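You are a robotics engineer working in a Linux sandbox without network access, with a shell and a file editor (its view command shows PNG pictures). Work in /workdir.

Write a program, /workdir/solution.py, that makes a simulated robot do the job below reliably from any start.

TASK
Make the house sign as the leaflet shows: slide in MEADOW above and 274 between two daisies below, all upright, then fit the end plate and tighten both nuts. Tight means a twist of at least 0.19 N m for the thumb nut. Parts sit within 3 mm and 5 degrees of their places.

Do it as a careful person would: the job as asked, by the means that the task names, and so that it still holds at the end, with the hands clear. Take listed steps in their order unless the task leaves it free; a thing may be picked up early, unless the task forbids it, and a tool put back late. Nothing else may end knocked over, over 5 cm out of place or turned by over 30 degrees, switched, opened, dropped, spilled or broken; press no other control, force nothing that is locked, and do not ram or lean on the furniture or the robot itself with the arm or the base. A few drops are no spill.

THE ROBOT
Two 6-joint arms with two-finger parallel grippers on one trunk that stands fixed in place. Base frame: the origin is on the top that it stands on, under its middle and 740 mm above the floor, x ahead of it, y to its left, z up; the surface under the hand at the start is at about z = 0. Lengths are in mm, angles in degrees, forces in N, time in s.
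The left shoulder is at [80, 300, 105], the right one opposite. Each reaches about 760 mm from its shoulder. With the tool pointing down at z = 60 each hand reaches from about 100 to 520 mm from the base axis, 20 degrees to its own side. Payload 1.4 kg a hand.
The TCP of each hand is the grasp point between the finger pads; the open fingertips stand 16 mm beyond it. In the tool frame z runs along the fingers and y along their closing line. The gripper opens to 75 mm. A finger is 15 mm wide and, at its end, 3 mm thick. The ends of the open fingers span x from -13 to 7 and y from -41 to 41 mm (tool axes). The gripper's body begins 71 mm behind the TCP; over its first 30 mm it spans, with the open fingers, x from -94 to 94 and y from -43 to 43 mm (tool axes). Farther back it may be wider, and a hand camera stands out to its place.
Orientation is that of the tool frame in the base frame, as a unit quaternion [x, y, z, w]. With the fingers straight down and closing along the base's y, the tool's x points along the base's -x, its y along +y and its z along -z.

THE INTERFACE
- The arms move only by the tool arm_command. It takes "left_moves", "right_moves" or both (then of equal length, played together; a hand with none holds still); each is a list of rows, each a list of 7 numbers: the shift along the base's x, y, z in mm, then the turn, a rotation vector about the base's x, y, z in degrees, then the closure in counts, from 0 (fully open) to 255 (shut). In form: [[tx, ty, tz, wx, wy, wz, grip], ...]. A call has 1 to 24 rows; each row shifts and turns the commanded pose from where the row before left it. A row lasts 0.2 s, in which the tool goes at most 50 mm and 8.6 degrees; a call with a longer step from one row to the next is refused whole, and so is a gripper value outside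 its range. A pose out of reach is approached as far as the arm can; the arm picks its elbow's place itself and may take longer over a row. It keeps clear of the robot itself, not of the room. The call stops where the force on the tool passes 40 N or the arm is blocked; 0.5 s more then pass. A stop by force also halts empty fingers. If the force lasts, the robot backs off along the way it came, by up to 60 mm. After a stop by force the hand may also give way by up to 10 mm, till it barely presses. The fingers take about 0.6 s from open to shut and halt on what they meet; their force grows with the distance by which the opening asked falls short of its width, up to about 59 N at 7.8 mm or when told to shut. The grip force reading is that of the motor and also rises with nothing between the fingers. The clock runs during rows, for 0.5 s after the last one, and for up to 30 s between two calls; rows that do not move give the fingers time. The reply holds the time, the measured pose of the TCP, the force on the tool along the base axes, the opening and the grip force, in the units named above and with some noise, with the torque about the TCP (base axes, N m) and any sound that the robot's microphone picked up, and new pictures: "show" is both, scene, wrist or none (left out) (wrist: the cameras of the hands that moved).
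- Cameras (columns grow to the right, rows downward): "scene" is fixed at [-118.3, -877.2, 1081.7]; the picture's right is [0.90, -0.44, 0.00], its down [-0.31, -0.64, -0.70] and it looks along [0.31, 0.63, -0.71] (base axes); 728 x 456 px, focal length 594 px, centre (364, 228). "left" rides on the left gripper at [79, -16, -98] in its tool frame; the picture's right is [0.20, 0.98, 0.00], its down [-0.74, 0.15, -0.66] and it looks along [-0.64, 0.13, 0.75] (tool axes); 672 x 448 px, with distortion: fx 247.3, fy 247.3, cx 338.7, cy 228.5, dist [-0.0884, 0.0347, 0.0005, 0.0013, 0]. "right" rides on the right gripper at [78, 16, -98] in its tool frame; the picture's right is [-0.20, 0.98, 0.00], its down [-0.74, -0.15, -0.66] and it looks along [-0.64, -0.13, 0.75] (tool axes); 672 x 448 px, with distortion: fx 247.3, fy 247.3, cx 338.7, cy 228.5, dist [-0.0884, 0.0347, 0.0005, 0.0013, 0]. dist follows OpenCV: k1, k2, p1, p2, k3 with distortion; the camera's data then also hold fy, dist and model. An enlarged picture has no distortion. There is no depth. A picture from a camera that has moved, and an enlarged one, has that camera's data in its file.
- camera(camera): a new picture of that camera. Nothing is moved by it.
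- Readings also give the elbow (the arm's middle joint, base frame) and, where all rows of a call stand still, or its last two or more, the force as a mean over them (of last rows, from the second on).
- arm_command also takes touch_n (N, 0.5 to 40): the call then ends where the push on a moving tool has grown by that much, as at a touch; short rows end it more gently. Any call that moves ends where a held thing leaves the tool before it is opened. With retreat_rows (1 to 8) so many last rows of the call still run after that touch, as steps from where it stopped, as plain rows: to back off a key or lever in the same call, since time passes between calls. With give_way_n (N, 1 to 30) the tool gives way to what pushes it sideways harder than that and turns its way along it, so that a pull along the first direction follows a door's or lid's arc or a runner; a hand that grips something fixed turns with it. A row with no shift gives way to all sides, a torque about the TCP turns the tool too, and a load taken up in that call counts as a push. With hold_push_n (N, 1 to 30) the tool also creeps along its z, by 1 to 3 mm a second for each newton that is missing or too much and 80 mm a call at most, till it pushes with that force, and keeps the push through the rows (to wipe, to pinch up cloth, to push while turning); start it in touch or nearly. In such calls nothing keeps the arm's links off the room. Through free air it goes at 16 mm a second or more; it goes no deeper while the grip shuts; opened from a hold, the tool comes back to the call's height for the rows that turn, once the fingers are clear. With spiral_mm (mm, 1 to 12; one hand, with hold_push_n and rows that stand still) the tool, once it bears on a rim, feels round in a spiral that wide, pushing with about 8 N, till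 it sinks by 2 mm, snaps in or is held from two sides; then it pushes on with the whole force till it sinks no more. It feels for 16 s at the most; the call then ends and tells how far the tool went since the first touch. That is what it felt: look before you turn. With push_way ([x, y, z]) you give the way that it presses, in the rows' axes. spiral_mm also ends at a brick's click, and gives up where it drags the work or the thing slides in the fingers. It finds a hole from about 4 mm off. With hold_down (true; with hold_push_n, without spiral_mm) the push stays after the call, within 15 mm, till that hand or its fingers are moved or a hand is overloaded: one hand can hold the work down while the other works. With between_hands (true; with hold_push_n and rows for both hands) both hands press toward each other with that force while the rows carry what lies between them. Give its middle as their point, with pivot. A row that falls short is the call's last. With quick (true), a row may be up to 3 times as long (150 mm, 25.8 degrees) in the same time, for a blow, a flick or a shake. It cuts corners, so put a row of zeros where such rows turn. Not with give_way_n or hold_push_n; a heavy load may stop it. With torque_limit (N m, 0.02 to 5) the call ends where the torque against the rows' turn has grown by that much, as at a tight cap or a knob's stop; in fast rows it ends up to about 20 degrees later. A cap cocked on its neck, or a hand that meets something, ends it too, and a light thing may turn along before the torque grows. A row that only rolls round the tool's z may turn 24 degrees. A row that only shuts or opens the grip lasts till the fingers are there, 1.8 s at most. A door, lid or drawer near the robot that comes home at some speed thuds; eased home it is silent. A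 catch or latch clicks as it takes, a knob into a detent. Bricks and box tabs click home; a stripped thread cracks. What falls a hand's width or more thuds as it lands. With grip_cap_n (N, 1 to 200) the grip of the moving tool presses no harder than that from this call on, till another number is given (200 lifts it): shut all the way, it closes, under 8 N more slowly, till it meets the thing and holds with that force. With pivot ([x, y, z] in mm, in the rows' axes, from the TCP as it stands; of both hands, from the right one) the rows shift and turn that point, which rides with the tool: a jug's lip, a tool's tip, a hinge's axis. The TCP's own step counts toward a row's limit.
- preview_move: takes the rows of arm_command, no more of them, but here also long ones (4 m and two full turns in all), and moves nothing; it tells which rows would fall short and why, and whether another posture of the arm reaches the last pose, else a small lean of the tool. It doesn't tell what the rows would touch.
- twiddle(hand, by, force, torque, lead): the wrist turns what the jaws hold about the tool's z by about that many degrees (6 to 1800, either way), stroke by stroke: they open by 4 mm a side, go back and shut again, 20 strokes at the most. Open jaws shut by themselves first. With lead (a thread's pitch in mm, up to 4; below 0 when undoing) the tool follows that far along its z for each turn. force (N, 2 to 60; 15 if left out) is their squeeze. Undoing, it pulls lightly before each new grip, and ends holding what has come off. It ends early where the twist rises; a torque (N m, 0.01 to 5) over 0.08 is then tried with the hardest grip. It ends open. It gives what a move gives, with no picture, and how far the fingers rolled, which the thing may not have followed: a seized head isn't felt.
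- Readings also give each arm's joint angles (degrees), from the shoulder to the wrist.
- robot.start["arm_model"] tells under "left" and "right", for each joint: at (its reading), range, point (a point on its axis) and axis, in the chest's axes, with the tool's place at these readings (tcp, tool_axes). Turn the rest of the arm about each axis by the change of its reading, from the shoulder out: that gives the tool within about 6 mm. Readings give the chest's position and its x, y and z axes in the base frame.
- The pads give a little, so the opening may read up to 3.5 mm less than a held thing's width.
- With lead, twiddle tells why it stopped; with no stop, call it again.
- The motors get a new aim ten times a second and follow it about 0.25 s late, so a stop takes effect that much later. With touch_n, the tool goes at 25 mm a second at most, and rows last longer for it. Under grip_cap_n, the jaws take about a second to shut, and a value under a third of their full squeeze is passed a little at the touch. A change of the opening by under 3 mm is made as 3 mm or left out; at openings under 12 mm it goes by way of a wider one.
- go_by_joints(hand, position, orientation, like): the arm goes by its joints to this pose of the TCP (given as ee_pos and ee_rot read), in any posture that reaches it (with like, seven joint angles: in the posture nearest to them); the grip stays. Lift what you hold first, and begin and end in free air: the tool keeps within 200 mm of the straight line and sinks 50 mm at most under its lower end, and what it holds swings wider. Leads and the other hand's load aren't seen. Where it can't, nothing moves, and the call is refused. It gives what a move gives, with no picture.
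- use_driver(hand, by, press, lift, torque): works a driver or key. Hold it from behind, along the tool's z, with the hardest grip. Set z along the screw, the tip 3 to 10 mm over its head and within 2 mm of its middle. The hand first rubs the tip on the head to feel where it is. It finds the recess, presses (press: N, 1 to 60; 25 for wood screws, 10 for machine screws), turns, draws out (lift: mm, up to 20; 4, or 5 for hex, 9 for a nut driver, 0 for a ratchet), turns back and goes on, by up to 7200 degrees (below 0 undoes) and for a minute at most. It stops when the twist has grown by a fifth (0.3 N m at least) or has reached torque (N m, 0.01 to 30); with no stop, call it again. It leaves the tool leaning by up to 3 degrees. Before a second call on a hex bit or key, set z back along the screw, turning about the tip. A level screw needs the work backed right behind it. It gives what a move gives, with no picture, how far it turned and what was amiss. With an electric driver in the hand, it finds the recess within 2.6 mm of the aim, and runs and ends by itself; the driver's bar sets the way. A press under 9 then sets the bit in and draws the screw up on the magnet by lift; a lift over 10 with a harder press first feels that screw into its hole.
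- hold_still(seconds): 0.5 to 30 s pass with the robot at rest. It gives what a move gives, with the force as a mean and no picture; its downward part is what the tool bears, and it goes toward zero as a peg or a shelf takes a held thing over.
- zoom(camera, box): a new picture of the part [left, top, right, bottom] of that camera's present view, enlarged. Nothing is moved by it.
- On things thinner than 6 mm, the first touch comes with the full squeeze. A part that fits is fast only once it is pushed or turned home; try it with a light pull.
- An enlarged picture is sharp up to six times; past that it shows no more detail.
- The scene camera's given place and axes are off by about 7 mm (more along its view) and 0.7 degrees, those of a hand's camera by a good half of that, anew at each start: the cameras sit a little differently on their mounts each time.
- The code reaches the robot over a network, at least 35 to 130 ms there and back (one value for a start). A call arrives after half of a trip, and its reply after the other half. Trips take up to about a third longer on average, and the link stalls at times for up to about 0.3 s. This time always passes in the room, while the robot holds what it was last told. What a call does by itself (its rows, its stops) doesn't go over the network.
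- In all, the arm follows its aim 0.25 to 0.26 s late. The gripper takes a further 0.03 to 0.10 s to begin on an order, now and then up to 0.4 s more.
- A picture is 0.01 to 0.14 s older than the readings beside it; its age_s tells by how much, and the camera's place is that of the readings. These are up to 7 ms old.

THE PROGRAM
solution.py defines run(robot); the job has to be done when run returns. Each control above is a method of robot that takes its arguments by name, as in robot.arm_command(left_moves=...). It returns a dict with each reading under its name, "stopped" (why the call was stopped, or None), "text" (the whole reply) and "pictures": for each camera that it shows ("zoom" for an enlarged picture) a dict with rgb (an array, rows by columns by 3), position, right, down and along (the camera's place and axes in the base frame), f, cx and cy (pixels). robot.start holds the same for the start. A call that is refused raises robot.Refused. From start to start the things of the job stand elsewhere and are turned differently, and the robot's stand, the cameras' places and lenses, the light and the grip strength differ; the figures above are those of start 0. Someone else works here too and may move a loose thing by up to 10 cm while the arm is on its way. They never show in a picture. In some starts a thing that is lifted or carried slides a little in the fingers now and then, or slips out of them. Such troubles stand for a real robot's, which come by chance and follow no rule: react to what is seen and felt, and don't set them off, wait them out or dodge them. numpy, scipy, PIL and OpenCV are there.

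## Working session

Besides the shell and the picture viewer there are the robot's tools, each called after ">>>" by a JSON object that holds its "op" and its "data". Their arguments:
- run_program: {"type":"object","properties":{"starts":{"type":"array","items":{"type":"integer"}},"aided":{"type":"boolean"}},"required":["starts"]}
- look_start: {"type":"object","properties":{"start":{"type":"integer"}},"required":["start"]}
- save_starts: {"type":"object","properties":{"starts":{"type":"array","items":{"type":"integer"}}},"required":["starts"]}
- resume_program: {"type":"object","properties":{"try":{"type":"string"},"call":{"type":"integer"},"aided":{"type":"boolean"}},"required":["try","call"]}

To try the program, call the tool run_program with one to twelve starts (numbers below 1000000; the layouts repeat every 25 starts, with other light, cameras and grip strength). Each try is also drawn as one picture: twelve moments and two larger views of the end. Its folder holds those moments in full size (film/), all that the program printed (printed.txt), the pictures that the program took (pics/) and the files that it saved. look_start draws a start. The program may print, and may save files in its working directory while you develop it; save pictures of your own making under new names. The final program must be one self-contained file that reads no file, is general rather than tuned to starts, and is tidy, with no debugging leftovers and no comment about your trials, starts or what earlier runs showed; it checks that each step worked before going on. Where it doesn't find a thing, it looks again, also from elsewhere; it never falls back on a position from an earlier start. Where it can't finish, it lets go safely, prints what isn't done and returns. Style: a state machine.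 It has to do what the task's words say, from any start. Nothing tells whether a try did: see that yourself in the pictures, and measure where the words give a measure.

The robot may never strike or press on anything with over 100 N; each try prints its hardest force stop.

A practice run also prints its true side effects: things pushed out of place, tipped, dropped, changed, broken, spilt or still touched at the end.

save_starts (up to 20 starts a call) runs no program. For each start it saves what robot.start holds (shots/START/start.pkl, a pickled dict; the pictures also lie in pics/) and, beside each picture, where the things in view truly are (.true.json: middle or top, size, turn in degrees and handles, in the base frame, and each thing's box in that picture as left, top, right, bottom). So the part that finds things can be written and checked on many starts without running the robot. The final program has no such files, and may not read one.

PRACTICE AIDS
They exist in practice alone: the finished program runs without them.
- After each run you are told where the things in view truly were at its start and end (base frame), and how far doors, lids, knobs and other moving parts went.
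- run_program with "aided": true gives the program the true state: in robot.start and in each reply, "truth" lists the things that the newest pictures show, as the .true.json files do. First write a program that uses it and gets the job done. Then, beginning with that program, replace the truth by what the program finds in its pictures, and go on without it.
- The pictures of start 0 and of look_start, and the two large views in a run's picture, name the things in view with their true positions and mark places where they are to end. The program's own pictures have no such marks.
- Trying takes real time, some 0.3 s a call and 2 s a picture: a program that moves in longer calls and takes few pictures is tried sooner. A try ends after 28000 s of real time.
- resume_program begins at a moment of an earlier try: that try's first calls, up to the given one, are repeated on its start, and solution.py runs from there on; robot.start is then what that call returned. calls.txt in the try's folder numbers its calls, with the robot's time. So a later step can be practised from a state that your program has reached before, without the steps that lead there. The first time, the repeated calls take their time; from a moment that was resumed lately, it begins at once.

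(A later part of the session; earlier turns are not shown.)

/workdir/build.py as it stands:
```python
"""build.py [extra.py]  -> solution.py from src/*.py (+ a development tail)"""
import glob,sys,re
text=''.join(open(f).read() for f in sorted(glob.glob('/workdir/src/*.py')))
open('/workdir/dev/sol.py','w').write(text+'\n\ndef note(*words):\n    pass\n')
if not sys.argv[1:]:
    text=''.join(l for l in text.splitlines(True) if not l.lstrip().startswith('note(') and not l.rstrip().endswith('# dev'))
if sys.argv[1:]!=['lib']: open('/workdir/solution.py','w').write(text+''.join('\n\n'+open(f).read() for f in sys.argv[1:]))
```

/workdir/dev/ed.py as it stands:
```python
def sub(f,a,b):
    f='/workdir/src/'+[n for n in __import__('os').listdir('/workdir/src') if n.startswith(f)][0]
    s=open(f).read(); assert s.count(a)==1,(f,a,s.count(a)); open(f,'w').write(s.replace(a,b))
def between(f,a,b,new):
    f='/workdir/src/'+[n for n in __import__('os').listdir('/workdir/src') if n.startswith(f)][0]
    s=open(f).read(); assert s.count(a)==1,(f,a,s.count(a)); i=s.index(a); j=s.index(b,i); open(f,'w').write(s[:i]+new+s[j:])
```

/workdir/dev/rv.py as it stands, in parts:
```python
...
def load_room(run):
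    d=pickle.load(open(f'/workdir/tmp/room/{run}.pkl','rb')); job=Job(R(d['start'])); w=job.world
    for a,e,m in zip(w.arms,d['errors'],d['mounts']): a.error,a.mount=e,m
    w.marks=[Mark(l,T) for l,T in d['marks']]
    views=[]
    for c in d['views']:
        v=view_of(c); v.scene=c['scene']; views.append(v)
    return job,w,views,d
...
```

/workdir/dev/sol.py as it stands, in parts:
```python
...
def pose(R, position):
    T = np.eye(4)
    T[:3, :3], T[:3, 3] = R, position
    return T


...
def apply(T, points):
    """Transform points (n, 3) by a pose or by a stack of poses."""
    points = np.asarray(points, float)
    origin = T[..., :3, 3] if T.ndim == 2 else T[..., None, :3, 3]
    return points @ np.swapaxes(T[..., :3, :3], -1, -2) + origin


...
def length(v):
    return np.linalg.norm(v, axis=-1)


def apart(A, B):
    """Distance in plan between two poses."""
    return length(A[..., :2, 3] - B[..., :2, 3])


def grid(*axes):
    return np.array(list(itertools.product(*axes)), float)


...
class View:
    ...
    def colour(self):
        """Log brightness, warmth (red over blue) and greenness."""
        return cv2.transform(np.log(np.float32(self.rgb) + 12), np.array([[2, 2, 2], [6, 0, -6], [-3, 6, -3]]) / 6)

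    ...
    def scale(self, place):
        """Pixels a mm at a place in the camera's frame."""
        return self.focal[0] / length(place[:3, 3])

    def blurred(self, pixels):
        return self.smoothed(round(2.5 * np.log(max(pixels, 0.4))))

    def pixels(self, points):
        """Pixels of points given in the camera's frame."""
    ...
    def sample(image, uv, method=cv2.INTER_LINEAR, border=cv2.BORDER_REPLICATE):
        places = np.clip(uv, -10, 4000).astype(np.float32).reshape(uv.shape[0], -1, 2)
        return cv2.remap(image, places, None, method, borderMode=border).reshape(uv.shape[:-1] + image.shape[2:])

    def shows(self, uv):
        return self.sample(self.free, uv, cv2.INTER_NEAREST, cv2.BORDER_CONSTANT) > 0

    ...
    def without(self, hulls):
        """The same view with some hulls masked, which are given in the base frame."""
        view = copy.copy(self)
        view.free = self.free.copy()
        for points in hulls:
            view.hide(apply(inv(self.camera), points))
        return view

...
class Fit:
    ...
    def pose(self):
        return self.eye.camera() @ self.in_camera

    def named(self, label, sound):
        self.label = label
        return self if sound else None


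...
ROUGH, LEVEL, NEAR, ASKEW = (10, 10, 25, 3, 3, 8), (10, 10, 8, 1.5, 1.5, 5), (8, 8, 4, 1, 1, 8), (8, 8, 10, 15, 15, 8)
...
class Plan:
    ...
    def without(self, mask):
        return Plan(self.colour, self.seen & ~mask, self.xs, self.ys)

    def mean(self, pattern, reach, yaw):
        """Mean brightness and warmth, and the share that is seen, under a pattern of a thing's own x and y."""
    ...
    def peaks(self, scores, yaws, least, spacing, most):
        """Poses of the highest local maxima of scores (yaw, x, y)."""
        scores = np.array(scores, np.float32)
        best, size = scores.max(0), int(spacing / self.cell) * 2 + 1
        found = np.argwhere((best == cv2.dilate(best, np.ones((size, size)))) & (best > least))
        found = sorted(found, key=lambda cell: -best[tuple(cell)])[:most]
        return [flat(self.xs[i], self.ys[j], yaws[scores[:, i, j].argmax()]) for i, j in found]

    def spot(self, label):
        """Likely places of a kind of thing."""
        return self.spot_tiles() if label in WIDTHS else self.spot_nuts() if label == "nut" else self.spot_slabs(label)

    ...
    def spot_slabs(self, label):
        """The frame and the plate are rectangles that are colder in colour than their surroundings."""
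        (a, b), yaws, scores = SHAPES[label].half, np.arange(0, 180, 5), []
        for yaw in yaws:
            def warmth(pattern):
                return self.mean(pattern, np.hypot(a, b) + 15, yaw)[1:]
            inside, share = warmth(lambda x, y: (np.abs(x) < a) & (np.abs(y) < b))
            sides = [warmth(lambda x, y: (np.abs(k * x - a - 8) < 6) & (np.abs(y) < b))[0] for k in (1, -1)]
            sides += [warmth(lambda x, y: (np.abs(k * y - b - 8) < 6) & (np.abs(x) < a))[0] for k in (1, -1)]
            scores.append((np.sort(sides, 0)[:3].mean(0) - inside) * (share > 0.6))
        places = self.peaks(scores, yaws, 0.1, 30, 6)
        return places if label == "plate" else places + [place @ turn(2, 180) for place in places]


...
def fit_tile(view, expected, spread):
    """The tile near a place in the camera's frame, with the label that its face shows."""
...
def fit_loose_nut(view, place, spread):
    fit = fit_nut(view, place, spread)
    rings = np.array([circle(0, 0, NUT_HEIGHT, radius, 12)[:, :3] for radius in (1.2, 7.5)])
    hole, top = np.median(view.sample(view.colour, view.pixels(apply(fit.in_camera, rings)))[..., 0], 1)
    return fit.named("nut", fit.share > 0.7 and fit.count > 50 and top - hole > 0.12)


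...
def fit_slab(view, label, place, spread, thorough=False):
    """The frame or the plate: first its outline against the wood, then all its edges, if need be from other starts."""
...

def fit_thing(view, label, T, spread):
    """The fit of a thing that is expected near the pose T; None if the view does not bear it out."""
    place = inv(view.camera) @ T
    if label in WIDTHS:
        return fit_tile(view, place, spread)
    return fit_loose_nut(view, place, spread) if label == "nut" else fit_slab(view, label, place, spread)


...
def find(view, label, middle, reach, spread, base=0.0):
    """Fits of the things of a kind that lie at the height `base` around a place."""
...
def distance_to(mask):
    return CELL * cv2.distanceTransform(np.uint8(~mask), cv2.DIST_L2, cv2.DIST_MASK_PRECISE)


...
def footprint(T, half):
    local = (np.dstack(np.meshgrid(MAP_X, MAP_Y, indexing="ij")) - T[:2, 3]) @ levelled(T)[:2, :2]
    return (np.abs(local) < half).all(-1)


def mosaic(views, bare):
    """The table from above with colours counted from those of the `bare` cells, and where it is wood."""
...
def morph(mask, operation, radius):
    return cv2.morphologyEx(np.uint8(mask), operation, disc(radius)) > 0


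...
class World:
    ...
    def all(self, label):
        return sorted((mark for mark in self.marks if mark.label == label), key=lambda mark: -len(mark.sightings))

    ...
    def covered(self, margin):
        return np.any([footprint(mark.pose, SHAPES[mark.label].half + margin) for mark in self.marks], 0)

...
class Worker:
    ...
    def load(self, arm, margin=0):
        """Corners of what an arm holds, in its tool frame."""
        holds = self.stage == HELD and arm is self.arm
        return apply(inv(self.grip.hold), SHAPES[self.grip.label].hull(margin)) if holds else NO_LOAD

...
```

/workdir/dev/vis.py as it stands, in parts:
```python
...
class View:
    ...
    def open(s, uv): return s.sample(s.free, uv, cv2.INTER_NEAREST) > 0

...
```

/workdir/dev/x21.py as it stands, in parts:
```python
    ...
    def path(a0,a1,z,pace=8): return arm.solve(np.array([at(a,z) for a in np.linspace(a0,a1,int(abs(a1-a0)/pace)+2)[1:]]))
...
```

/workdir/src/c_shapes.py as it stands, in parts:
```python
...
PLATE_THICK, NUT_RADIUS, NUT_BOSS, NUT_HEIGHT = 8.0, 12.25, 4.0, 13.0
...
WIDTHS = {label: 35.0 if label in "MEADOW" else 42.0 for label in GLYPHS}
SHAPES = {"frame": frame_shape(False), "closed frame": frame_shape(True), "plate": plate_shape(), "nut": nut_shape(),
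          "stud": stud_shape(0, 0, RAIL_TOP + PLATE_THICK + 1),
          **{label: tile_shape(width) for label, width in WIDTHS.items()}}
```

```bash
cd /workdir/dev; sed -n 85,169p ../src/c_shapes.py; cat > h41.py <<'EOF'
from rv import *
import json,os
def truth(run):
    n=int(run.split('start')[1])%25
    out=[]
    for f in glob.glob(f'/workdir/shots/{n}/**/*.true.json',recursive=True):
        j=json.load(open(f))
        out+=(j if isinstance(j,list) else j.get('things',j))
    return out
FACE=grid((-19,-12,12,19),np.linspace(-58,58,13),(PLATE_THICK,))
def stats(v,f):
    uv=v.pixels(apply(f.in_camera,FACE)); c=v.sample(v.blurred(1.0*v.scale(f.in_camera)),uv[None])[0][v.shows(uv[None])[0]]
    return np.ptp(np.percentile(c,(10,90),axis=0),axis=0) if len(c)>10 else np.full(3,np.nan)
if __name__=='__main__':
  for run in sys.argv[1:]:
    job,w,views,d=load_room(run)
    tiles=[m for m in w.marks if m.label in WIDTHS]
    near,on=(np.any([footprint(t.pose,r) for t in tiles],0) for r in (70,40))
    P=[t for t in truth(run) if t['name']=='end plate']; P=np.array(P[0]['centre'][:2]) if P else w.all('plate')[0].pose[:2,3]
    w.marks=[m for m in w.marks if m.label not in('plate','nut')]
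    plan,wood=mosaic(views,near&~on)
    label='plate'
    too_far = distance_to(morph(wood, cv2.MORPH_OPEN, 12)) > SHAPES[label].half.min() + 20
    places = plan.without(w.covered(3) | too_far).spot(label)
    T,F=[],[]; rank=None
    for k,p in enumerate(places):
        true=length(p[:2,3]-P)<30
        if true and rank is None: rank=k
        for v in views:
            f=fit_thing(v,label,p,LEVEL)
            if f: (T if true else F).append([f.share,*stats(v,f)])
    np.set_printoptions(precision=2)
    print(run,'rank',rank,'true',len(T),np.nanmax(T,0) if T else '',np.nanmedian(T,0) if T else '','false',len(F),np.nanmin(F,0) if F else '',np.nanmax(F,0)[0].round(2) if F else '',flush=True)
EOF
ls ../tmp/room | sed 's/.pkl//' | grep -v "^02[246]" > /tmp/rooms.txt; time (head -20 /tmp/rooms.txt | xargs python h41.py > /tmp/a1.txt & tail -n +21 /tmp/rooms.txt | xargs python h41.py > /tmp/a2.txt; wait); cat /tmp/a1.txt /tmp/a2.txt
```

```text
    x, y = width / 2, TILE_LENGTH / 2
    face = rectangle(-x, x, -y, y, TILE_THICK - BEVEL, 1.5)
    band = segment((1 - x, BAND_Y, TILE_THICK), (x - 1, BAND_Y, TILE_THICK), Y, 2)
    return Shape([box(-x, x, -y, y, 0, TILE_THICK)], [(face, ANY_SIDE, 0), (band, ANY_SIDE, 0)])


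def plate_shape():
    return Shape([box(-25, 25, -78, 78, 0, PLATE_THICK), box(-7, 7, -22, 22, 0, 20)],
                 [(rectangle(-25, 25, -78, 78, PLATE_THICK, 2.5), ANY_SIDE, 0),
                  (rectangle(-25, 25, -78, 78, 0, 2.5), NEAR_SIDE, 0),
                  *((circle(0, y, PLATE_THICK, 3.75, 12), ANY_SIDE, 0) for y in (-STUD_Y, STUD_Y))])


def nut_shape():
    r = NUT_RADIUS
    return Shape([box(-r, r, -r, r, 0, NUT_HEIGHT)],
                 [(circle(0, 0, NUT_HEIGHT, r, 60), ANY_SIDE, 0), (circle(0, 0, NUT_BOSS, r, 40), NEAR_SIDE, 0),
                  (circle(0, 0, NUT_HEIGHT, 3.3, 20), ANY_SIDE, 0)],
                 np.vstack([circle(0, 0, z, radius, 12)[:, :3] for z, radius in ((0, 8), (NUT_BOSS, r), (NUT_HEIGHT, r))]))


NUT_BODIES = [np.vstack([circle(0, 0, z, radius, 24)[:, :3] for z in heights])
              for radius, heights in ((8, (0, NUT_BOSS)), (NUT_RADIUS, (NUT_BOSS, NUT_HEIGHT)))]
ON_RIM = shift(z=NUT_RADIUS) @ turn(1, -90) @ shift(z=-(NUT_BOSS + NUT_HEIGHT) / 2)


def stud_shape(x, y, foot):
    """A stud from the height `foot` up to its chamfer."""
    low, high = (x, y, foot + 2), (x, y, STUD_TOP - 2)
    flanks = np.vstack([segment(low, high, X, 0.8), segment(high, low, X, 0.8)])
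    return Shape([box(x - 1.7, x + 1.7, y - 1.7, y + 1.7, 0, STUD_TOP - 1.5)],
                 [(flanks, ANY_SIDE, STUD_RADIUS), (circle(x, y, STUD_TOP - 1.2, STUD_RADIUS, 24), FAR_SIDE, 0)])


def frame_shape(closed):
    """The slab with its fixed plate, lips and studs, and with either the low rails or the end plate."""
    boxes = [box(-158.5, 158.5, -78.5, 78.5, 1.5, FLOOR - 1.2), box(-156, -106, -78, 78, 0, LIP_TOP),
             box(-138, -124, -22, 22, 0, 38)]
    groups = [(rectangle(-156, 156, -76, 76, FLOOR - 4), FAR_SIDE, 4), (rectangle(-156, 156, -76, 76, 4, 5), NEAR_SIDE, 4),
              (rectangle(-156, -106, -78, 78, LIP_TOP), ANY_SIDE, 0)]
    for side, lip, rail in zip((0, 1, -1), LIPS, RAILS):
        top = rectangle(-106, CHANNEL_END, *lip, LIP_TOP, 3)
        outermost, end = top[:, 7] * side > 0, top[:, 6] > 0
        boxes += [box(-106, CHANNEL_END, *lip, 0, LIP_TOP), box(CHANNEL_END, 156, *rail, 0, RAIL_TOP - 1)]
        groups += [(top[~outermost & ~(end & closed)], ANY_SIDE, 0), (top[outermost], FAR_SIDE, 0)]
        if not closed:
            groups += [(rectangle(CHANNEL_END, 156.1, *rail, z, 2.5), shown, 0)
                       for z, shown in ((FLOOR, NEAR_SIDE), (RAIL_TOP - 0.9, FAR_SIDE))]
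        if side:
            stud = stud_shape(STUD_X, side * STUD_Y, RAIL_TOP + closed * PLATE_THICK + 2)
            boxes += [*stud.boxes, box(-138, -124, side * 60, side * 75, 0, 31)]
            groups += stud.groups
    if closed:
        plate, place = plate_shape(), np.r_[STUD_X, 0, RAIL_TOP, [0] * 6]
        boxes += list(plate.boxes + place[:3])
        groups += [(plate.groups[0][0] + place, FAR_SIDE, 0)]
    return Shape(boxes, groups)


def finger_hull(side, gap):
    """Corners of one finger in the tool frame."""
    sections = ((TIP, -3, 6.5, 3), (0, -13, 7, 5.5), (-20, -28, 7, 12), (-40, -42, 8, 20), (-60, -60, 10, 27))
    return np.array([(x, side * (gap / 2 + y), z) for z, back, front, thick in sections
                     for x in (back, front) for y in (0, thick)], float)


# Painted strokes on each tile: a width, then the points of a line.
GLYPHS = {
    "M": ((1.5, -11, 15.5, -10, -13.5), (3.5, -8, 15, -1.5, -9.5), (1.5, -1.5, -9.5, 7, 16), (4.5, 8.5, 14, 8.5, -12)),
    "E": ((5.5, -6, 14, -6, -11), (2, -11, 14.5, 8, 14.5, 8.5, 10), (2.5, -5, 1.5, 5, 1.5), (2, -11, -12, 9, -12, 10, -7)),
    "A": ((2, -9, -11, -11.5, -13, -1, 16), (5.5, 0.5, 13.5, 8.5, -11.5), (2, -6, -2, 5, -3)),
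    "D": ((5.5, -7, 13, -7, -10.5), (2, -11, 14.5, 1, 14.5), (4, 3, 14, 8, 10, 9.5, 0.5, 8, -7, 4, -11), (1.5, -11, -12, 1, -12)),
    "O": ((5, -7.5, 11, -9.5, 7, -9.5, -4, -7.5, -8), (5, 6.5, 12, 9.5, 6, 9.5, -2, 7.5, -8),
          (2, -7, 13, -1, 14.5, 3, 14.5, 7, 13), (2, -7, -10, -1, -12.7, 1, -12.7, 7, -10)),
    "W": ((4.5, -10.5, 15, -5, -9.5), (1.8, -5.5, -12, 1.5, 12), (3.5, 1.5, 11, 5.5, -9), (1.8, 5.5, -12.5, 12, 16)),
    "2": ((2, -6.5, 10, -5, 14.5, 2, 14.5), (4.5, 2, 14, 5.3, 10, 4, 3.5, -6.5, -11), (4.5, -6, -11, 6.5, -11)),
    "7": ((4.5, -6, 13, 6, 14), (3.2, 6.5, 12, -3, -12)),
    "4": ((5.5, 4, 13, 4, -11), (2, 4, 16, -8.5, -5), (4, -8, -5.5, 7, -5.5)),
    "5": ((4, -5, 13.5, 6, 13.5), (2, -6, 14.5, -6, 3), (4.3, -2, 3.3, 3, 2.5, 5.5, -2, 5.5, -7, 3.5, -10.5), (2, 3, -12, -7, -11.5)),
    "daisy": ((25, 0, 1.7, 0, 1.7),),
}
WIDTHS = {label: 35.0 if label in "MEADOW" else 42.0 for label in GLYPHS}
SHAPES = {"frame": frame_shape(False), "closed frame": frame_shape(True), "plate": plate_shape(), "nut": nut_shape(),
          "stud": stud_shape(0, 0, RAIL_TOP + PLATE_THICK + 1),
          **{label: tile_shape(width) for label, width in WIDTHS.items()}}
027_start1 rank 0 true 16 [1.   0.16 0.14 0.03] [0.99 0.14 0.05 0.02] false 18 [0.7  0.27 0.42 0.06] 0.87
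027_start3 rank 0 true 13 [1.   0.21 0.1  0.03] [0.99 0.16 0.06 0.01] false 5 [0.72 0.52 0.7  0.08] 0.81
027_start4 rank 0 true 19 [1.   0.26 0.08 0.03] [0.99 0.17 0.04 0.01] false 10 [0.7  0.4  0.6  0.07] 0.8
027_start6 rank 1 true 13 [1.   0.25 0.12 0.03] [0.99 0.16 0.05 0.02] false 8 [0.72 0.38 0.13 0.03] 0.88
027_start7 rank 1 true 15 [1.   0.25 0.08 0.03] [0.99 0.19 0.04 0.01] false 7 [0.72 0.36 0.7  0.09] 0.81
029_start1 rank 0 true 16 [1.   0.16 0.14 0.03] [0.99 0.14 0.04 0.02] false 18 [0.7  0.31 0.41 0.07] 0.91
029_start11 rank 0 true 20 [1.   0.31 0.14 0.03] [0.99 0.15 0.07 0.01] false 6 [0.71 0.46 0.73 0.08] 0.76
029_start4 rank 0 true 19 [1.   0.27 0.08 0.03] [0.99 0.17 0.04 0.01] false 8 [0.7  0.41 0.63 0.07] 0.79
029_start6 rank 1 true 13 [1.   0.2  0.11 0.03] [1.   0.16 0.04 0.02] false 0  
029_start7 rank 1 true 15 [1.   0.25 0.08 0.03] [0.99 0.19 0.03 0.01] false 8 [0.7  0.45 0.62 0.08] 0.83
031_start10 rank 0 true 13 [1.   0.2  0.07 0.02] [0.99 0.18 0.05 0.01] false 10 [0.7  0.44 0.23 0.01] 0.94
031_start26 rank 0 true 16 [1.   0.29 0.08 0.02] [0.99 0.21 0.05 0.01] false 8 [0.71 0.35 0.67 0.08] 0.86
031_start36 rank 0 true 14 [1.   0.18 0.07 0.03] [0.98 0.16 0.04 0.01] false 6 [0.72 0.33 0.62 0.05] 0.79
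031_start8 rank 0 true 14 [1.   0.32 0.16 0.03] [0.99 0.23 0.09 0.02] false 16 [0.7  0.36 0.6  0.07] 0.85
031_start9 rank 1 true 13 [1.   0.21 0.11 0.02] [1.   0.16 0.06 0.02] false 1 [0.77 0.66 0.71 0.15] 0.77
032_start13 rank 0 true 14 [1.   0.33 0.11 0.03] [0.99 0.19 0.07 0.01] false 5 [0.71 0.45 0.58 0.07] 0.8
032_start14 rank 1 true 10 [1.   0.25 0.1  0.02] [0.99 0.16 0.06 0.01] false 10 [0.71 0.51 0.63 0.08] 0.94
032_start15 rank 0 true 14 [1.   0.29 0.09 0.02] [0.99 0.16 0.04 0.01] false 3 [0.82 0.6  0.67 0.1 ] 0.84
032_start16 rank 1 true 14 [1.   0.21 0.06 0.02] [0.99 0.16 0.03 0.02] false 12 [0.7  0.45 0.63 0.07] 0.83
032_start9 rank 0 true 12 [1.   0.21 0.1  0.03] [1.   0.17 0.06 0.01] false 1 [0.79 0.63 0.71 0.16] 0.79
033_start13 rank 0 true 14 [1.   0.35 0.1  0.03] [0.99 0.19 0.07 0.01] false 4 [0.73 0.59 0.65 0.08] 0.8
033_start17 rank 0 true 11 [1.   0.21 0.08 0.03] [0.99 0.18 0.05 0.01] false 13 [0.7  0.21 0.24 0.02] 0.91
033_start19 rank 4 true 13 [1.   0.21 0.11 0.02] [0.99 0.18 0.04 0.01] false 22 [0.71 0.49 0.6  0.06] 0.92
033_start20 rank 0 true 18 [1.   0.29 0.12 0.04] [0.99 0.19 0.05 0.02] false 10 [0.71 0.35 0.3  0.04] 0.8
033_start21 rank 0 true 14 [1.   0.23 0.1  0.02] [0.99 0.17 0.05 0.01] false 13 [0.7  0.44 0.61 0.07] 0.78
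034_start12 rank 0 true 16 [1.   0.25 0.1  0.02] [0.99 0.17 0.03 0.01] false 0  
034_start22 rank 1 true 15 [1.   0.28 0.12 0.02] [1.   0.17 0.05 0.01] false 7 [0.7  0.48 0.67 0.1 ] 0.86
034_start23 rank 0 true 12 [1.   0.23 0.07 0.02] [1.   0.19 0.06 0.01] false 16 [0.72 0.44 0.45 0.05] 0.88
034_start24 rank 1 true 14 [1.   0.24 0.06 0.01] [1.   0.16 0.02 0.01] false 11 [0.71 0.38 0.63 0.06] 0.86
034_start25 rank 0 true 13 [1.   0.22 0.06 0.01] [1.   0.18 0.03 0.01] false 3 [0.72 0.44 0.62 0.1 ] 0.8
035_start29 rank 1 true 12 [1.   0.37 0.15 0.02] [0.99 0.15 0.04 0.01] false 23 [0.71 0.31 0.29 0.06] 0.9
035_start35 rank 0 true 13 [1.   0.21 0.14 0.02] [0.99 0.16 0.04 0.02] false 9 [0.7  0.37 0.59 0.07] 0.89
035_start45 rank None true 0   false 9 [0.71 0.51 0.64 0.07] 0.89
035_start50 rank 3 true 12 [1.   0.18 0.12 0.03] [0.98 0.14 0.04 0.02] false 10 [0.7  0.38 0.23 0.02] 0.85
035_start62 rank 0 true 15 [1.   0.36 0.12 0.03] [1.   0.18 0.03 0.02] false 2 [0.73 0.87 0.21 0.03] 0.73
041_start54 rank 0 true 15 [1.   0.22 0.11 0.02] [0.98 0.16 0.05 0.01] false 7 [0.7  0.41 0.65 0.08] 0.85
041_start60 rank None true 0   false 14 [0.7  0.42 0.51 0.04] 0.88
041_start63 rank 0 true 15 [1.   0.22 0.08 0.02] [1.   0.16 0.05 0.01] false 8 [0.7  0.51 0.61 0.09] 0.82
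041_start70 rank 3 true 14 [1.   0.38 0.16 0.03] [0.99 0.22 0.07 0.01] false 9 [0.7  0.55 0.63 0.07] 0.84
041_start87 rank 0 true 16 [1.   0.26 0.07 0.03] [1.   0.17 0.05 0.02] false 1 [0.77 0.86 0.31 0.04] 0.77
real	2m56.026s
user	5m36.505s
sys	0m1.842s
```

```bash
cd /workdir; cat > tmp/e1.py <<'EOF'
import sys
sys.path.insert(0,'/workdir/dev')
from ed import *
sub('e', '''        """The frame and the plate are rectangles that are colder in colour than their surroundings."""
        (a, b), yaws, scores = SHAPES[label].half, np.arange(0, 180, 5), []
''', '''        """The frame and the plate are rectangles that are colder in colour than their surroundings, the plate all along."""
        (a, b), yaws, scores = SHAPES[label].half, np.arange(0, 180, 5), []
        middles, half = np.linspace(-b, b, 11 if label == "plate" else 3, retstep=True)
''')
sub('e', '''            inside, share = warmth(lambda x, y: (np.abs(x) < a) & (np.abs(y) < b))
''', '''            parts = np.array([warmth(lambda x, y: (np.abs(x) < a) & (np.abs(y - at) < half)) for at in middles[1::2]])
            inside, share = np.where(parts[:, 1] > 0.2, parts[:, 0], -1).max(0), parts[:, 1].mean(0)
''')
sub('e', '''self.peaks(scores, yaws, 0.1, 30, 6)''', '''self.peaks(scores, yaws, 0.08, 30, 8 if label == "plate" else 6)''')
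sub('e', '''def fit_thing(view, label, T, spread):''', '''def fit_plate(view, place, spread):
    """The end plate, whose face is of one colour."""
    fit = fit_slab(view, "plate", place, spread)
    if fit:
        uv = view.pixels(apply(fit.in_camera, grid((-19, -12, 12, 19), np.linspace(-58, 58, 13), [PLATE_THICK])))[None]
        warmth = view.sample(view.blurred(view.scale(place)), uv)[view.shows(uv), 1]
        return fit.named("plate", len(warmth) > 10 and np.ptp(np.percentile(warmth, (10, 90))) < 0.22)


def fit_thing(view, label, T, spread):''')
sub('e', '''    if label in WIDTHS:
        return fit_tile(view, place, spread)
    return fit_loose_nut(view, place, spread) if label == "nut" else fit_slab(view, label, place, spread)
''', '''    if "frame" in label:
        return fit_slab(view, label, place, spread)
    return {"plate": fit_plate, "nut": fit_loose_nut}.get(label, fit_tile)(view, place, spread)
''')
EOF
python tmp/e1.py; python build.py lib; cd dev;  time (head -20 /tmp/rooms.txt | xargs python h41.py > /tmp/a1.txt & tail -n +21 /tmp/rooms.txt | xargs python h41.py > /tmp/a2.txt; wait); cat /tmp/a1.txt /tmp/a2.txt | cut -c1-130
```

```text
027_start1 rank 0 true 16 [1.   0.16 0.14 0.03] [0.99 0.14 0.05 0.02] false 0  
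027_start3 rank 0 true 13 [1.   0.21 0.1  0.03] [0.99 0.16 0.06 0.01] false 0  
027_start4 rank 0 true 19 [1.   0.26 0.08 0.03] [0.99 0.17 0.04 0.01] false 0  
027_start6 rank 0 true 13 [1.   0.25 0.12 0.03] [0.99 0.16 0.05 0.02] false 0  
027_start7 rank 0 true 14 [1.   0.25 0.07 0.03] [0.99 0.19 0.04 0.01] false 0  
029_start1 rank 0 true 16 [1.   0.16 0.14 0.03] [0.99 0.14 0.04 0.02] false 0  
029_start11 rank 0 true 20 [1.   0.31 0.14 0.03] [0.99 0.15 0.07 0.01] false 0  
029_start4 rank 0 true 19 [1.   0.27 0.08 0.03] [0.99 0.17 0.04 0.01] false 0  
029_start6 rank 0 true 13 [1.   0.2  0.11 0.03] [0.99 0.16 0.04 0.02] false 1 [0.73 0.12 0.05 0.01] 0.73
029_start7 rank 0 true 15 [1.   0.25 0.08 0.03] [0.99 0.19 0.03 0.01] false 1 [0.73 0.49 0.22 0.01] 0.73
031_start10 rank 0 true 13 [1.   0.2  0.07 0.02] [0.99 0.18 0.05 0.01] false 0  
031_start26 rank 0 true 17 [1.   0.29 0.08 0.02] [0.99 0.22 0.06 0.01] false 0  
031_start36 rank 0 true 14 [1.   0.19 0.07 0.03] [0.98 0.16 0.04 0.01] false 0  
031_start8 rank 0 true 14 [1.   0.32 0.16 0.03] [0.99 0.23 0.09 0.02] false 2 [0.77 0.11 0.07 0.01] 0.92
031_start9 rank 1 true 13 [1.   0.21 0.11 0.02] [1.   0.16 0.06 0.02] false 0  
032_start13 rank 0 true 14 [1.   0.33 0.11 0.03] [0.99 0.19 0.07 0.01] false 0  
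032_start14 rank 0 true 10 [1.   0.25 0.1  0.02] [0.99 0.16 0.06 0.01] false 4 [0.72 1.04 0.11 0.02] 0.79
032_start15 rank 0 true 14 [1.   0.29 0.09 0.02] [0.99 0.16 0.04 0.01] false 0  
032_start16 rank 0 true 14 [1.   0.21 0.06 0.02] [0.99 0.16 0.03 0.02] false 0  
032_start9 rank 0 true 12 [1.   0.21 0.1  0.03] [1.   0.17 0.06 0.01] false 0  
033_start13 rank 0 true 14 [1.   0.35 0.1  0.03] [0.99 0.19 0.07 0.01] false 0  
033_start17 rank 0 true 11 [1.   0.21 0.09 0.03] [0.99 0.18 0.05 0.01] false 1 [0.7  0.72 0.11 0.02] 0.7
033_start19 rank 0 true 12 [1.   0.21 0.1  0.02] [0.99 0.18 0.04 0.01] false 1 [0.88 0.37 0.11 0.04] 0.88
033_start20 rank 0 true 18 [1.   0.3  0.12 0.04] [0.99 0.19 0.05 0.02] false 0  
033_start21 rank 0 true 14 [1.   0.23 0.1  0.02] [0.99 0.17 0.05 0.01] false 0  
034_start12 rank 0 true 16 [1.   0.25 0.1  0.02] [0.99 0.17 0.03 0.01] false 1 [0.72 0.08 0.05 0.01] 0.72
034_start22 rank 0 true 15 [1.   0.28 0.12 0.02] [1.   0.17 0.05 0.01] false 0  
034_start23 rank 0 true 12 [1.   0.23 0.07 0.02] [1.   0.19 0.06 0.01] false 0  
034_start24 rank 0 true 14 [1.   0.24 0.06 0.01] [1.   0.16 0.02 0.01] false 0  
034_start25 rank 0 true 13 [1.   0.22 0.06 0.01] [1.   0.18 0.03 0.01] false 0  
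035_start29 rank 0 true 12 [1.   0.37 0.15 0.02] [0.99 0.15 0.04 0.01] false 0  
035_start35 rank 0 true 13 [1.   0.21 0.14 0.02] [0.99 0.16 0.04 0.02] false 1 [0.75 0.64 0.21 0.03] 0.75
035_start45 rank 0 true 12 [1.   0.24 0.12 0.03] [0.99 0.2  0.07 0.02] false 0  
035_start50 rank 1 true 12 [1.   0.18 0.12 0.03] [0.98 0.14 0.04 0.02] false 0  
035_start62 rank 0 true 15 [1.   0.36 0.12 0.03] [1.   0.18 0.03 0.02] false 2 [0.71 0.91 0.13 0.02] 0.73
041_start54 rank 0 true 15 [1.   0.22 0.11 0.02] [0.98 0.16 0.05 0.01] false 0  
041_start60 rank 0 true 10 [1.   0.25 0.1  0.03] [1.   0.17 0.06 0.01] false 1 [0.71 0.7  0.02 0.01] 0.71
041_start63 rank 0 true 15 [1.   0.22 0.08 0.02] [1.   0.16 0.05 0.01] false 0  
041_start70 rank 1 true 15 [1.   0.38 0.16 0.03] [0.99 0.22 0.07 0.01] false 0  
041_start87 rank 0 true 16 [1.   0.26 0.07 0.03] [1.   0.17 0.05 0.02] false 3 [0.78 0.35 0.07 0.01] 0.84
real	2m34.968s
user	5m1.111s
sys	0m1.384s
```

```bash
cd /workdir/dev; cat > h42.py <<'EOF'
from h41 import *
for run in sys.argv[1:]:
    job,w,views,d=load_room(run)
    tiles=[m for m in w.marks if m.label in WIDTHS]
    near,on=(np.any([footprint(t.pose,r) for t in tiles],0) for r in (70,40))
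    plan,wood=mosaic(views,near&~on); out=[]
    allm=list(w.marks); tr=truth(run)
    for label,name,drop in (('frame','slate sign frame',('frame','plate','nut')),('nut','thumb nut',('nut',))):
        P=np.array([t['centre'][:2] for t in tr if t['name']==name]+[m.pose[:2,3] for m in allm if m.label==label]*(not any(t['name']==name for t in tr)))
        w.marks=[m for m in allm if m.label not in drop]
        too_far = distance_to(morph(wood, cv2.MORPH_OPEN, 12)) > SHAPES[label].half.min() + 20
        places = plan.without(w.covered(3) | too_far).spot(label)
        res=[]
        for k,p in enumerate(places):
            fits=[f for f in (fit_thing(v,label,p,LEVEL) for v in views) if f]
            if fits: res.append(('T' if length(p[:2,3]-P).min()<30 else 'f')+f'{k}:{sum(f.share-.6 for f in fits):.1f}'+('' if max(f.share for f in fits)>.82 else '-'))
        out.append(label+' '+' '.join(res))
    P=[m for m in allm if m.label=='plate'][0].pose; n=g=0
    for v in views:
        if not v.scene and fit_thing(v,'plate',P,LEVEL):
            n+=1; g+=any(apart(f.pose,P)<20 for f in find(v,'plate',P[:2,3]+(40,-30),220,ASKEW))
    print(run,' | '.join(out),'| find',g,n,'| tiles',len(tiles),min(c for (l,_),c in zip(d['marks'],d['counts']) if l in WIDTHS),flush=True)
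EOF
time (head -20 /tmp/rooms.txt | xargs python h42.py > /tmp/a1.txt & tail -n +21 /tmp/rooms.txt | xargs python h42.py > /tmp/a2.txt; wait); cat /tmp/a1.txt /tmp/a2.txt | cut -c1-170
```

```text
Still running in the background as job /tmp/bash_jobs.1000/cf2e1244e887 (pid 15191).
```

```bash
cat /tmp/a1.txt /tmp/a2.txt | cut -c1-170
```

```text
027_start1 frame T0:3.4 T6:8.1 | nut T1:4.3 T2:4.5 f6:0.2- | find 11 11 | tiles 12 2
027_start3 frame T0:6.9 T6:2.0- | nut T0:3.6 T1:5.3 f6:0.1- | find 10 11 | tiles 12 2
027_start4 frame T0:2.1 f3:0.2- T6:7.8 f9:0.2- | nut T1:5.2 T3:4.5 | find 14 15 | tiles 12 1
027_start6 frame T0:2.4 T6:6.5 | nut T1:4.7 T2:2.7 f7:0.1- f12:0.3 | find 11 12 | tiles 12 3
027_start7 frame T3:9.1 T9:2.9 | nut f7:0.2- T8:3.8 T10:3.6 | find 10 11 | tiles 12 1
029_start1 frame T0:3.2 T6:8.1 | nut T1:4.4 T2:4.5 f6:0.2- | find 11 11 | tiles 12 2
029_start11 frame T0:1.9 T6:6.6 | nut T2:2.4 T3:4.6 | find 13 15 | tiles 12 2
029_start4 frame T0:2.1 f3:0.2- T6:7.8 f9:0.1- | nut T1:5.2 T3:4.5 | find 13 15 | tiles 12 1
029_start6 frame T1:2.4 T7:6.6 | nut T1:4.8 T2:1.5 | find 12 12 | tiles 12 3
029_start7 frame T4:9.6 T10:3.0 | nut T7:4.8 T11:3.6 | find 11 12 | tiles 12 1
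031_start10 frame T1:2.7 f5:0.1- T7:6.2 | nut T0:4.8 T3:2.9 f13:0.5 | find 10 10 | tiles 12 2
031_start26 frame T0:2.9 T6:7.7 | nut T1:4.0 T3:3.7 | find 11 12 | tiles 12 2
031_start36 frame T0:2.1 T6:7.9 | nut T2:2.7 T3:5.2 f7:0.1- | find 11 13 | tiles 12 2
031_start8 frame T0:2.7 T6:6.6 | nut T2:5.0 T3:3.9 | find 11 11 | tiles 12 3
031_start9 frame T0:2.5 T6:7.1 | nut T1:4.5 T2:5.2 f3:0.2- | find 11 11 | tiles 12 3
032_start13 frame T0:2.4 T6:6.6 | nut T1:4.5 T4:4.5 f6:0.1- f7:0.3- f11:0.1- | find 12 12 | tiles 12 4
032_start14 frame T0:3.4 f2:0.1- T6:7.7 f7:0.1- f8:0.1- | nut f0:0.4 T1:4.6 T2:3.4 f8:0.2- | find 9 10 | tiles 12 3
032_start15 frame T0:3.4 T6:8.4 | nut f4:0.1- T6:4.7 T7:5.7 | find 11 12 | tiles 13 1
032_start16 frame T0:2.1- f3:0.1- f5:0.2- T6:6.9 | nut T4:1.9 T5:5.6 | find 10 11 | tiles 12 2
032_start9 frame T0:2.5 T6:7.0 | nut T1:4.5 T2:5.3 f3:0.2- f5:0.2- f6:0.2 f9:0.4- | find 11 11 | tiles 12 3
033_start13 frame T0:2.4 T6:6.6 | nut T1:4.2 T5:4.5 f6:0.1- f9:0.3- f11:0.2 | find 12 12 | tiles 12 4
033_start17 frame T0:3.0 f3:0.1- f4:0.2- T6:6.4 | nut T1:3.4 T2:3.8 f4:0.2- f6:0.1- | find 8 10 | tiles 12 3
033_start19 frame T0:2.2 T6:7.6 f11:0.2- | nut T2:4.0 T3:4.0 f7:0.2 f8:0.2 f10:0.2- f11:0.1- f13:0.1- | find 11 13 | tiles 12 3
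033_start20 frame T0:3.1 f1:0.1- T6:7.2 f7:0.3- | nut T1:3.4 T2:4.3 | find 11 14 | tiles 12 1
033_start21 frame T0:2.2 f1:0.1- T6:7.2 | nut T2:5.8 T3:5.3 | find 10 10 | tiles 12 3
034_start12 frame T0:5.3 T6:1.9 | nut T0:3.4 T1:4.1 | find 11 12 | tiles 12 2
034_start22 frame T0:2.4 f3:0.1- T6:6.9 | nut T1:3.6 T2:3.9 | find 11 12 | tiles 12 3
034_start23 frame T0:3.6 T6:9.9 f8:0.1- f11:0.1- | nut f1:0.4 T2:4.7 T9:5.0 | find 10 10 | tiles 12 3
034_start24 frame T0:8.0 f5:0.2- T6:2.6 f11:0.1- | nut T2:3.9 T4:4.7 | find 10 11 | tiles 13 1
034_start25 frame T0:3.8 T6:9.6 | nut T1:5.6 T4:6.3 f5:0.1- f9:0.1- | find 11 11 | tiles 13 1
035_start29 frame f0:0.1- T5:1.3 f6:0.3- T11:4.5 | nut T1:4.9 f3:0.2- f4:0.3 T12:1.8 | find 11 11 | tiles 12 1
035_start35 frame T1:2.3 f4:0.1- T7:5.9 f10:0.1- | nut T0:4.7 T3:3.4 f7:0.3 f10:0.3- | find 10 10 | tiles 13 1
035_start45 frame T0:1.6- T6:6.3 | nut T1:5.2 T2:4.0 f6:0.2- f8:0.1- f11:0.1- | find 12 13 | tiles 12 1
035_start50 frame T0:2.6 T6:6.8 | nut T2:5.6 T3:4.3 | find 12 12 | tiles 12 1
035_start62 frame T0:6.4 T6:2.4 f8:0.1- | nut T0:3.3 T1:4.3 f3:0.2- f4:0.2- | find 11 12 | tiles 12 1
041_start54 frame T0:1.8 f5:0.2- T6:7.6 f11:0.1- | nut T1:4.5 T2:4.4 | find 13 13 | tiles 12 2
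041_start60 frame T0:2.7 T6:6.0 | nut T0:3.5 T1:2.9 f2:0.2- f5:0.1- f6:0.1- f13:0.2- | find 0 0 | tiles 12 1
041_start63 frame T0:2.7 f2:0.2- f3:0.3- T6:7.3 | nut T2:3.4 T3:5.3 | find 12 12 | tiles 12 4
041_start70 frame T0:1.7 T6:5.3 | nut T1:6.1 T7:3.1 | find 11 12 | tiles 11 3
041_start87 frame T0:4.9 T6:2.0 f7:0.1- | nut T0:3.1 T1:3.7 | find 12 12 | tiles 12 1
```

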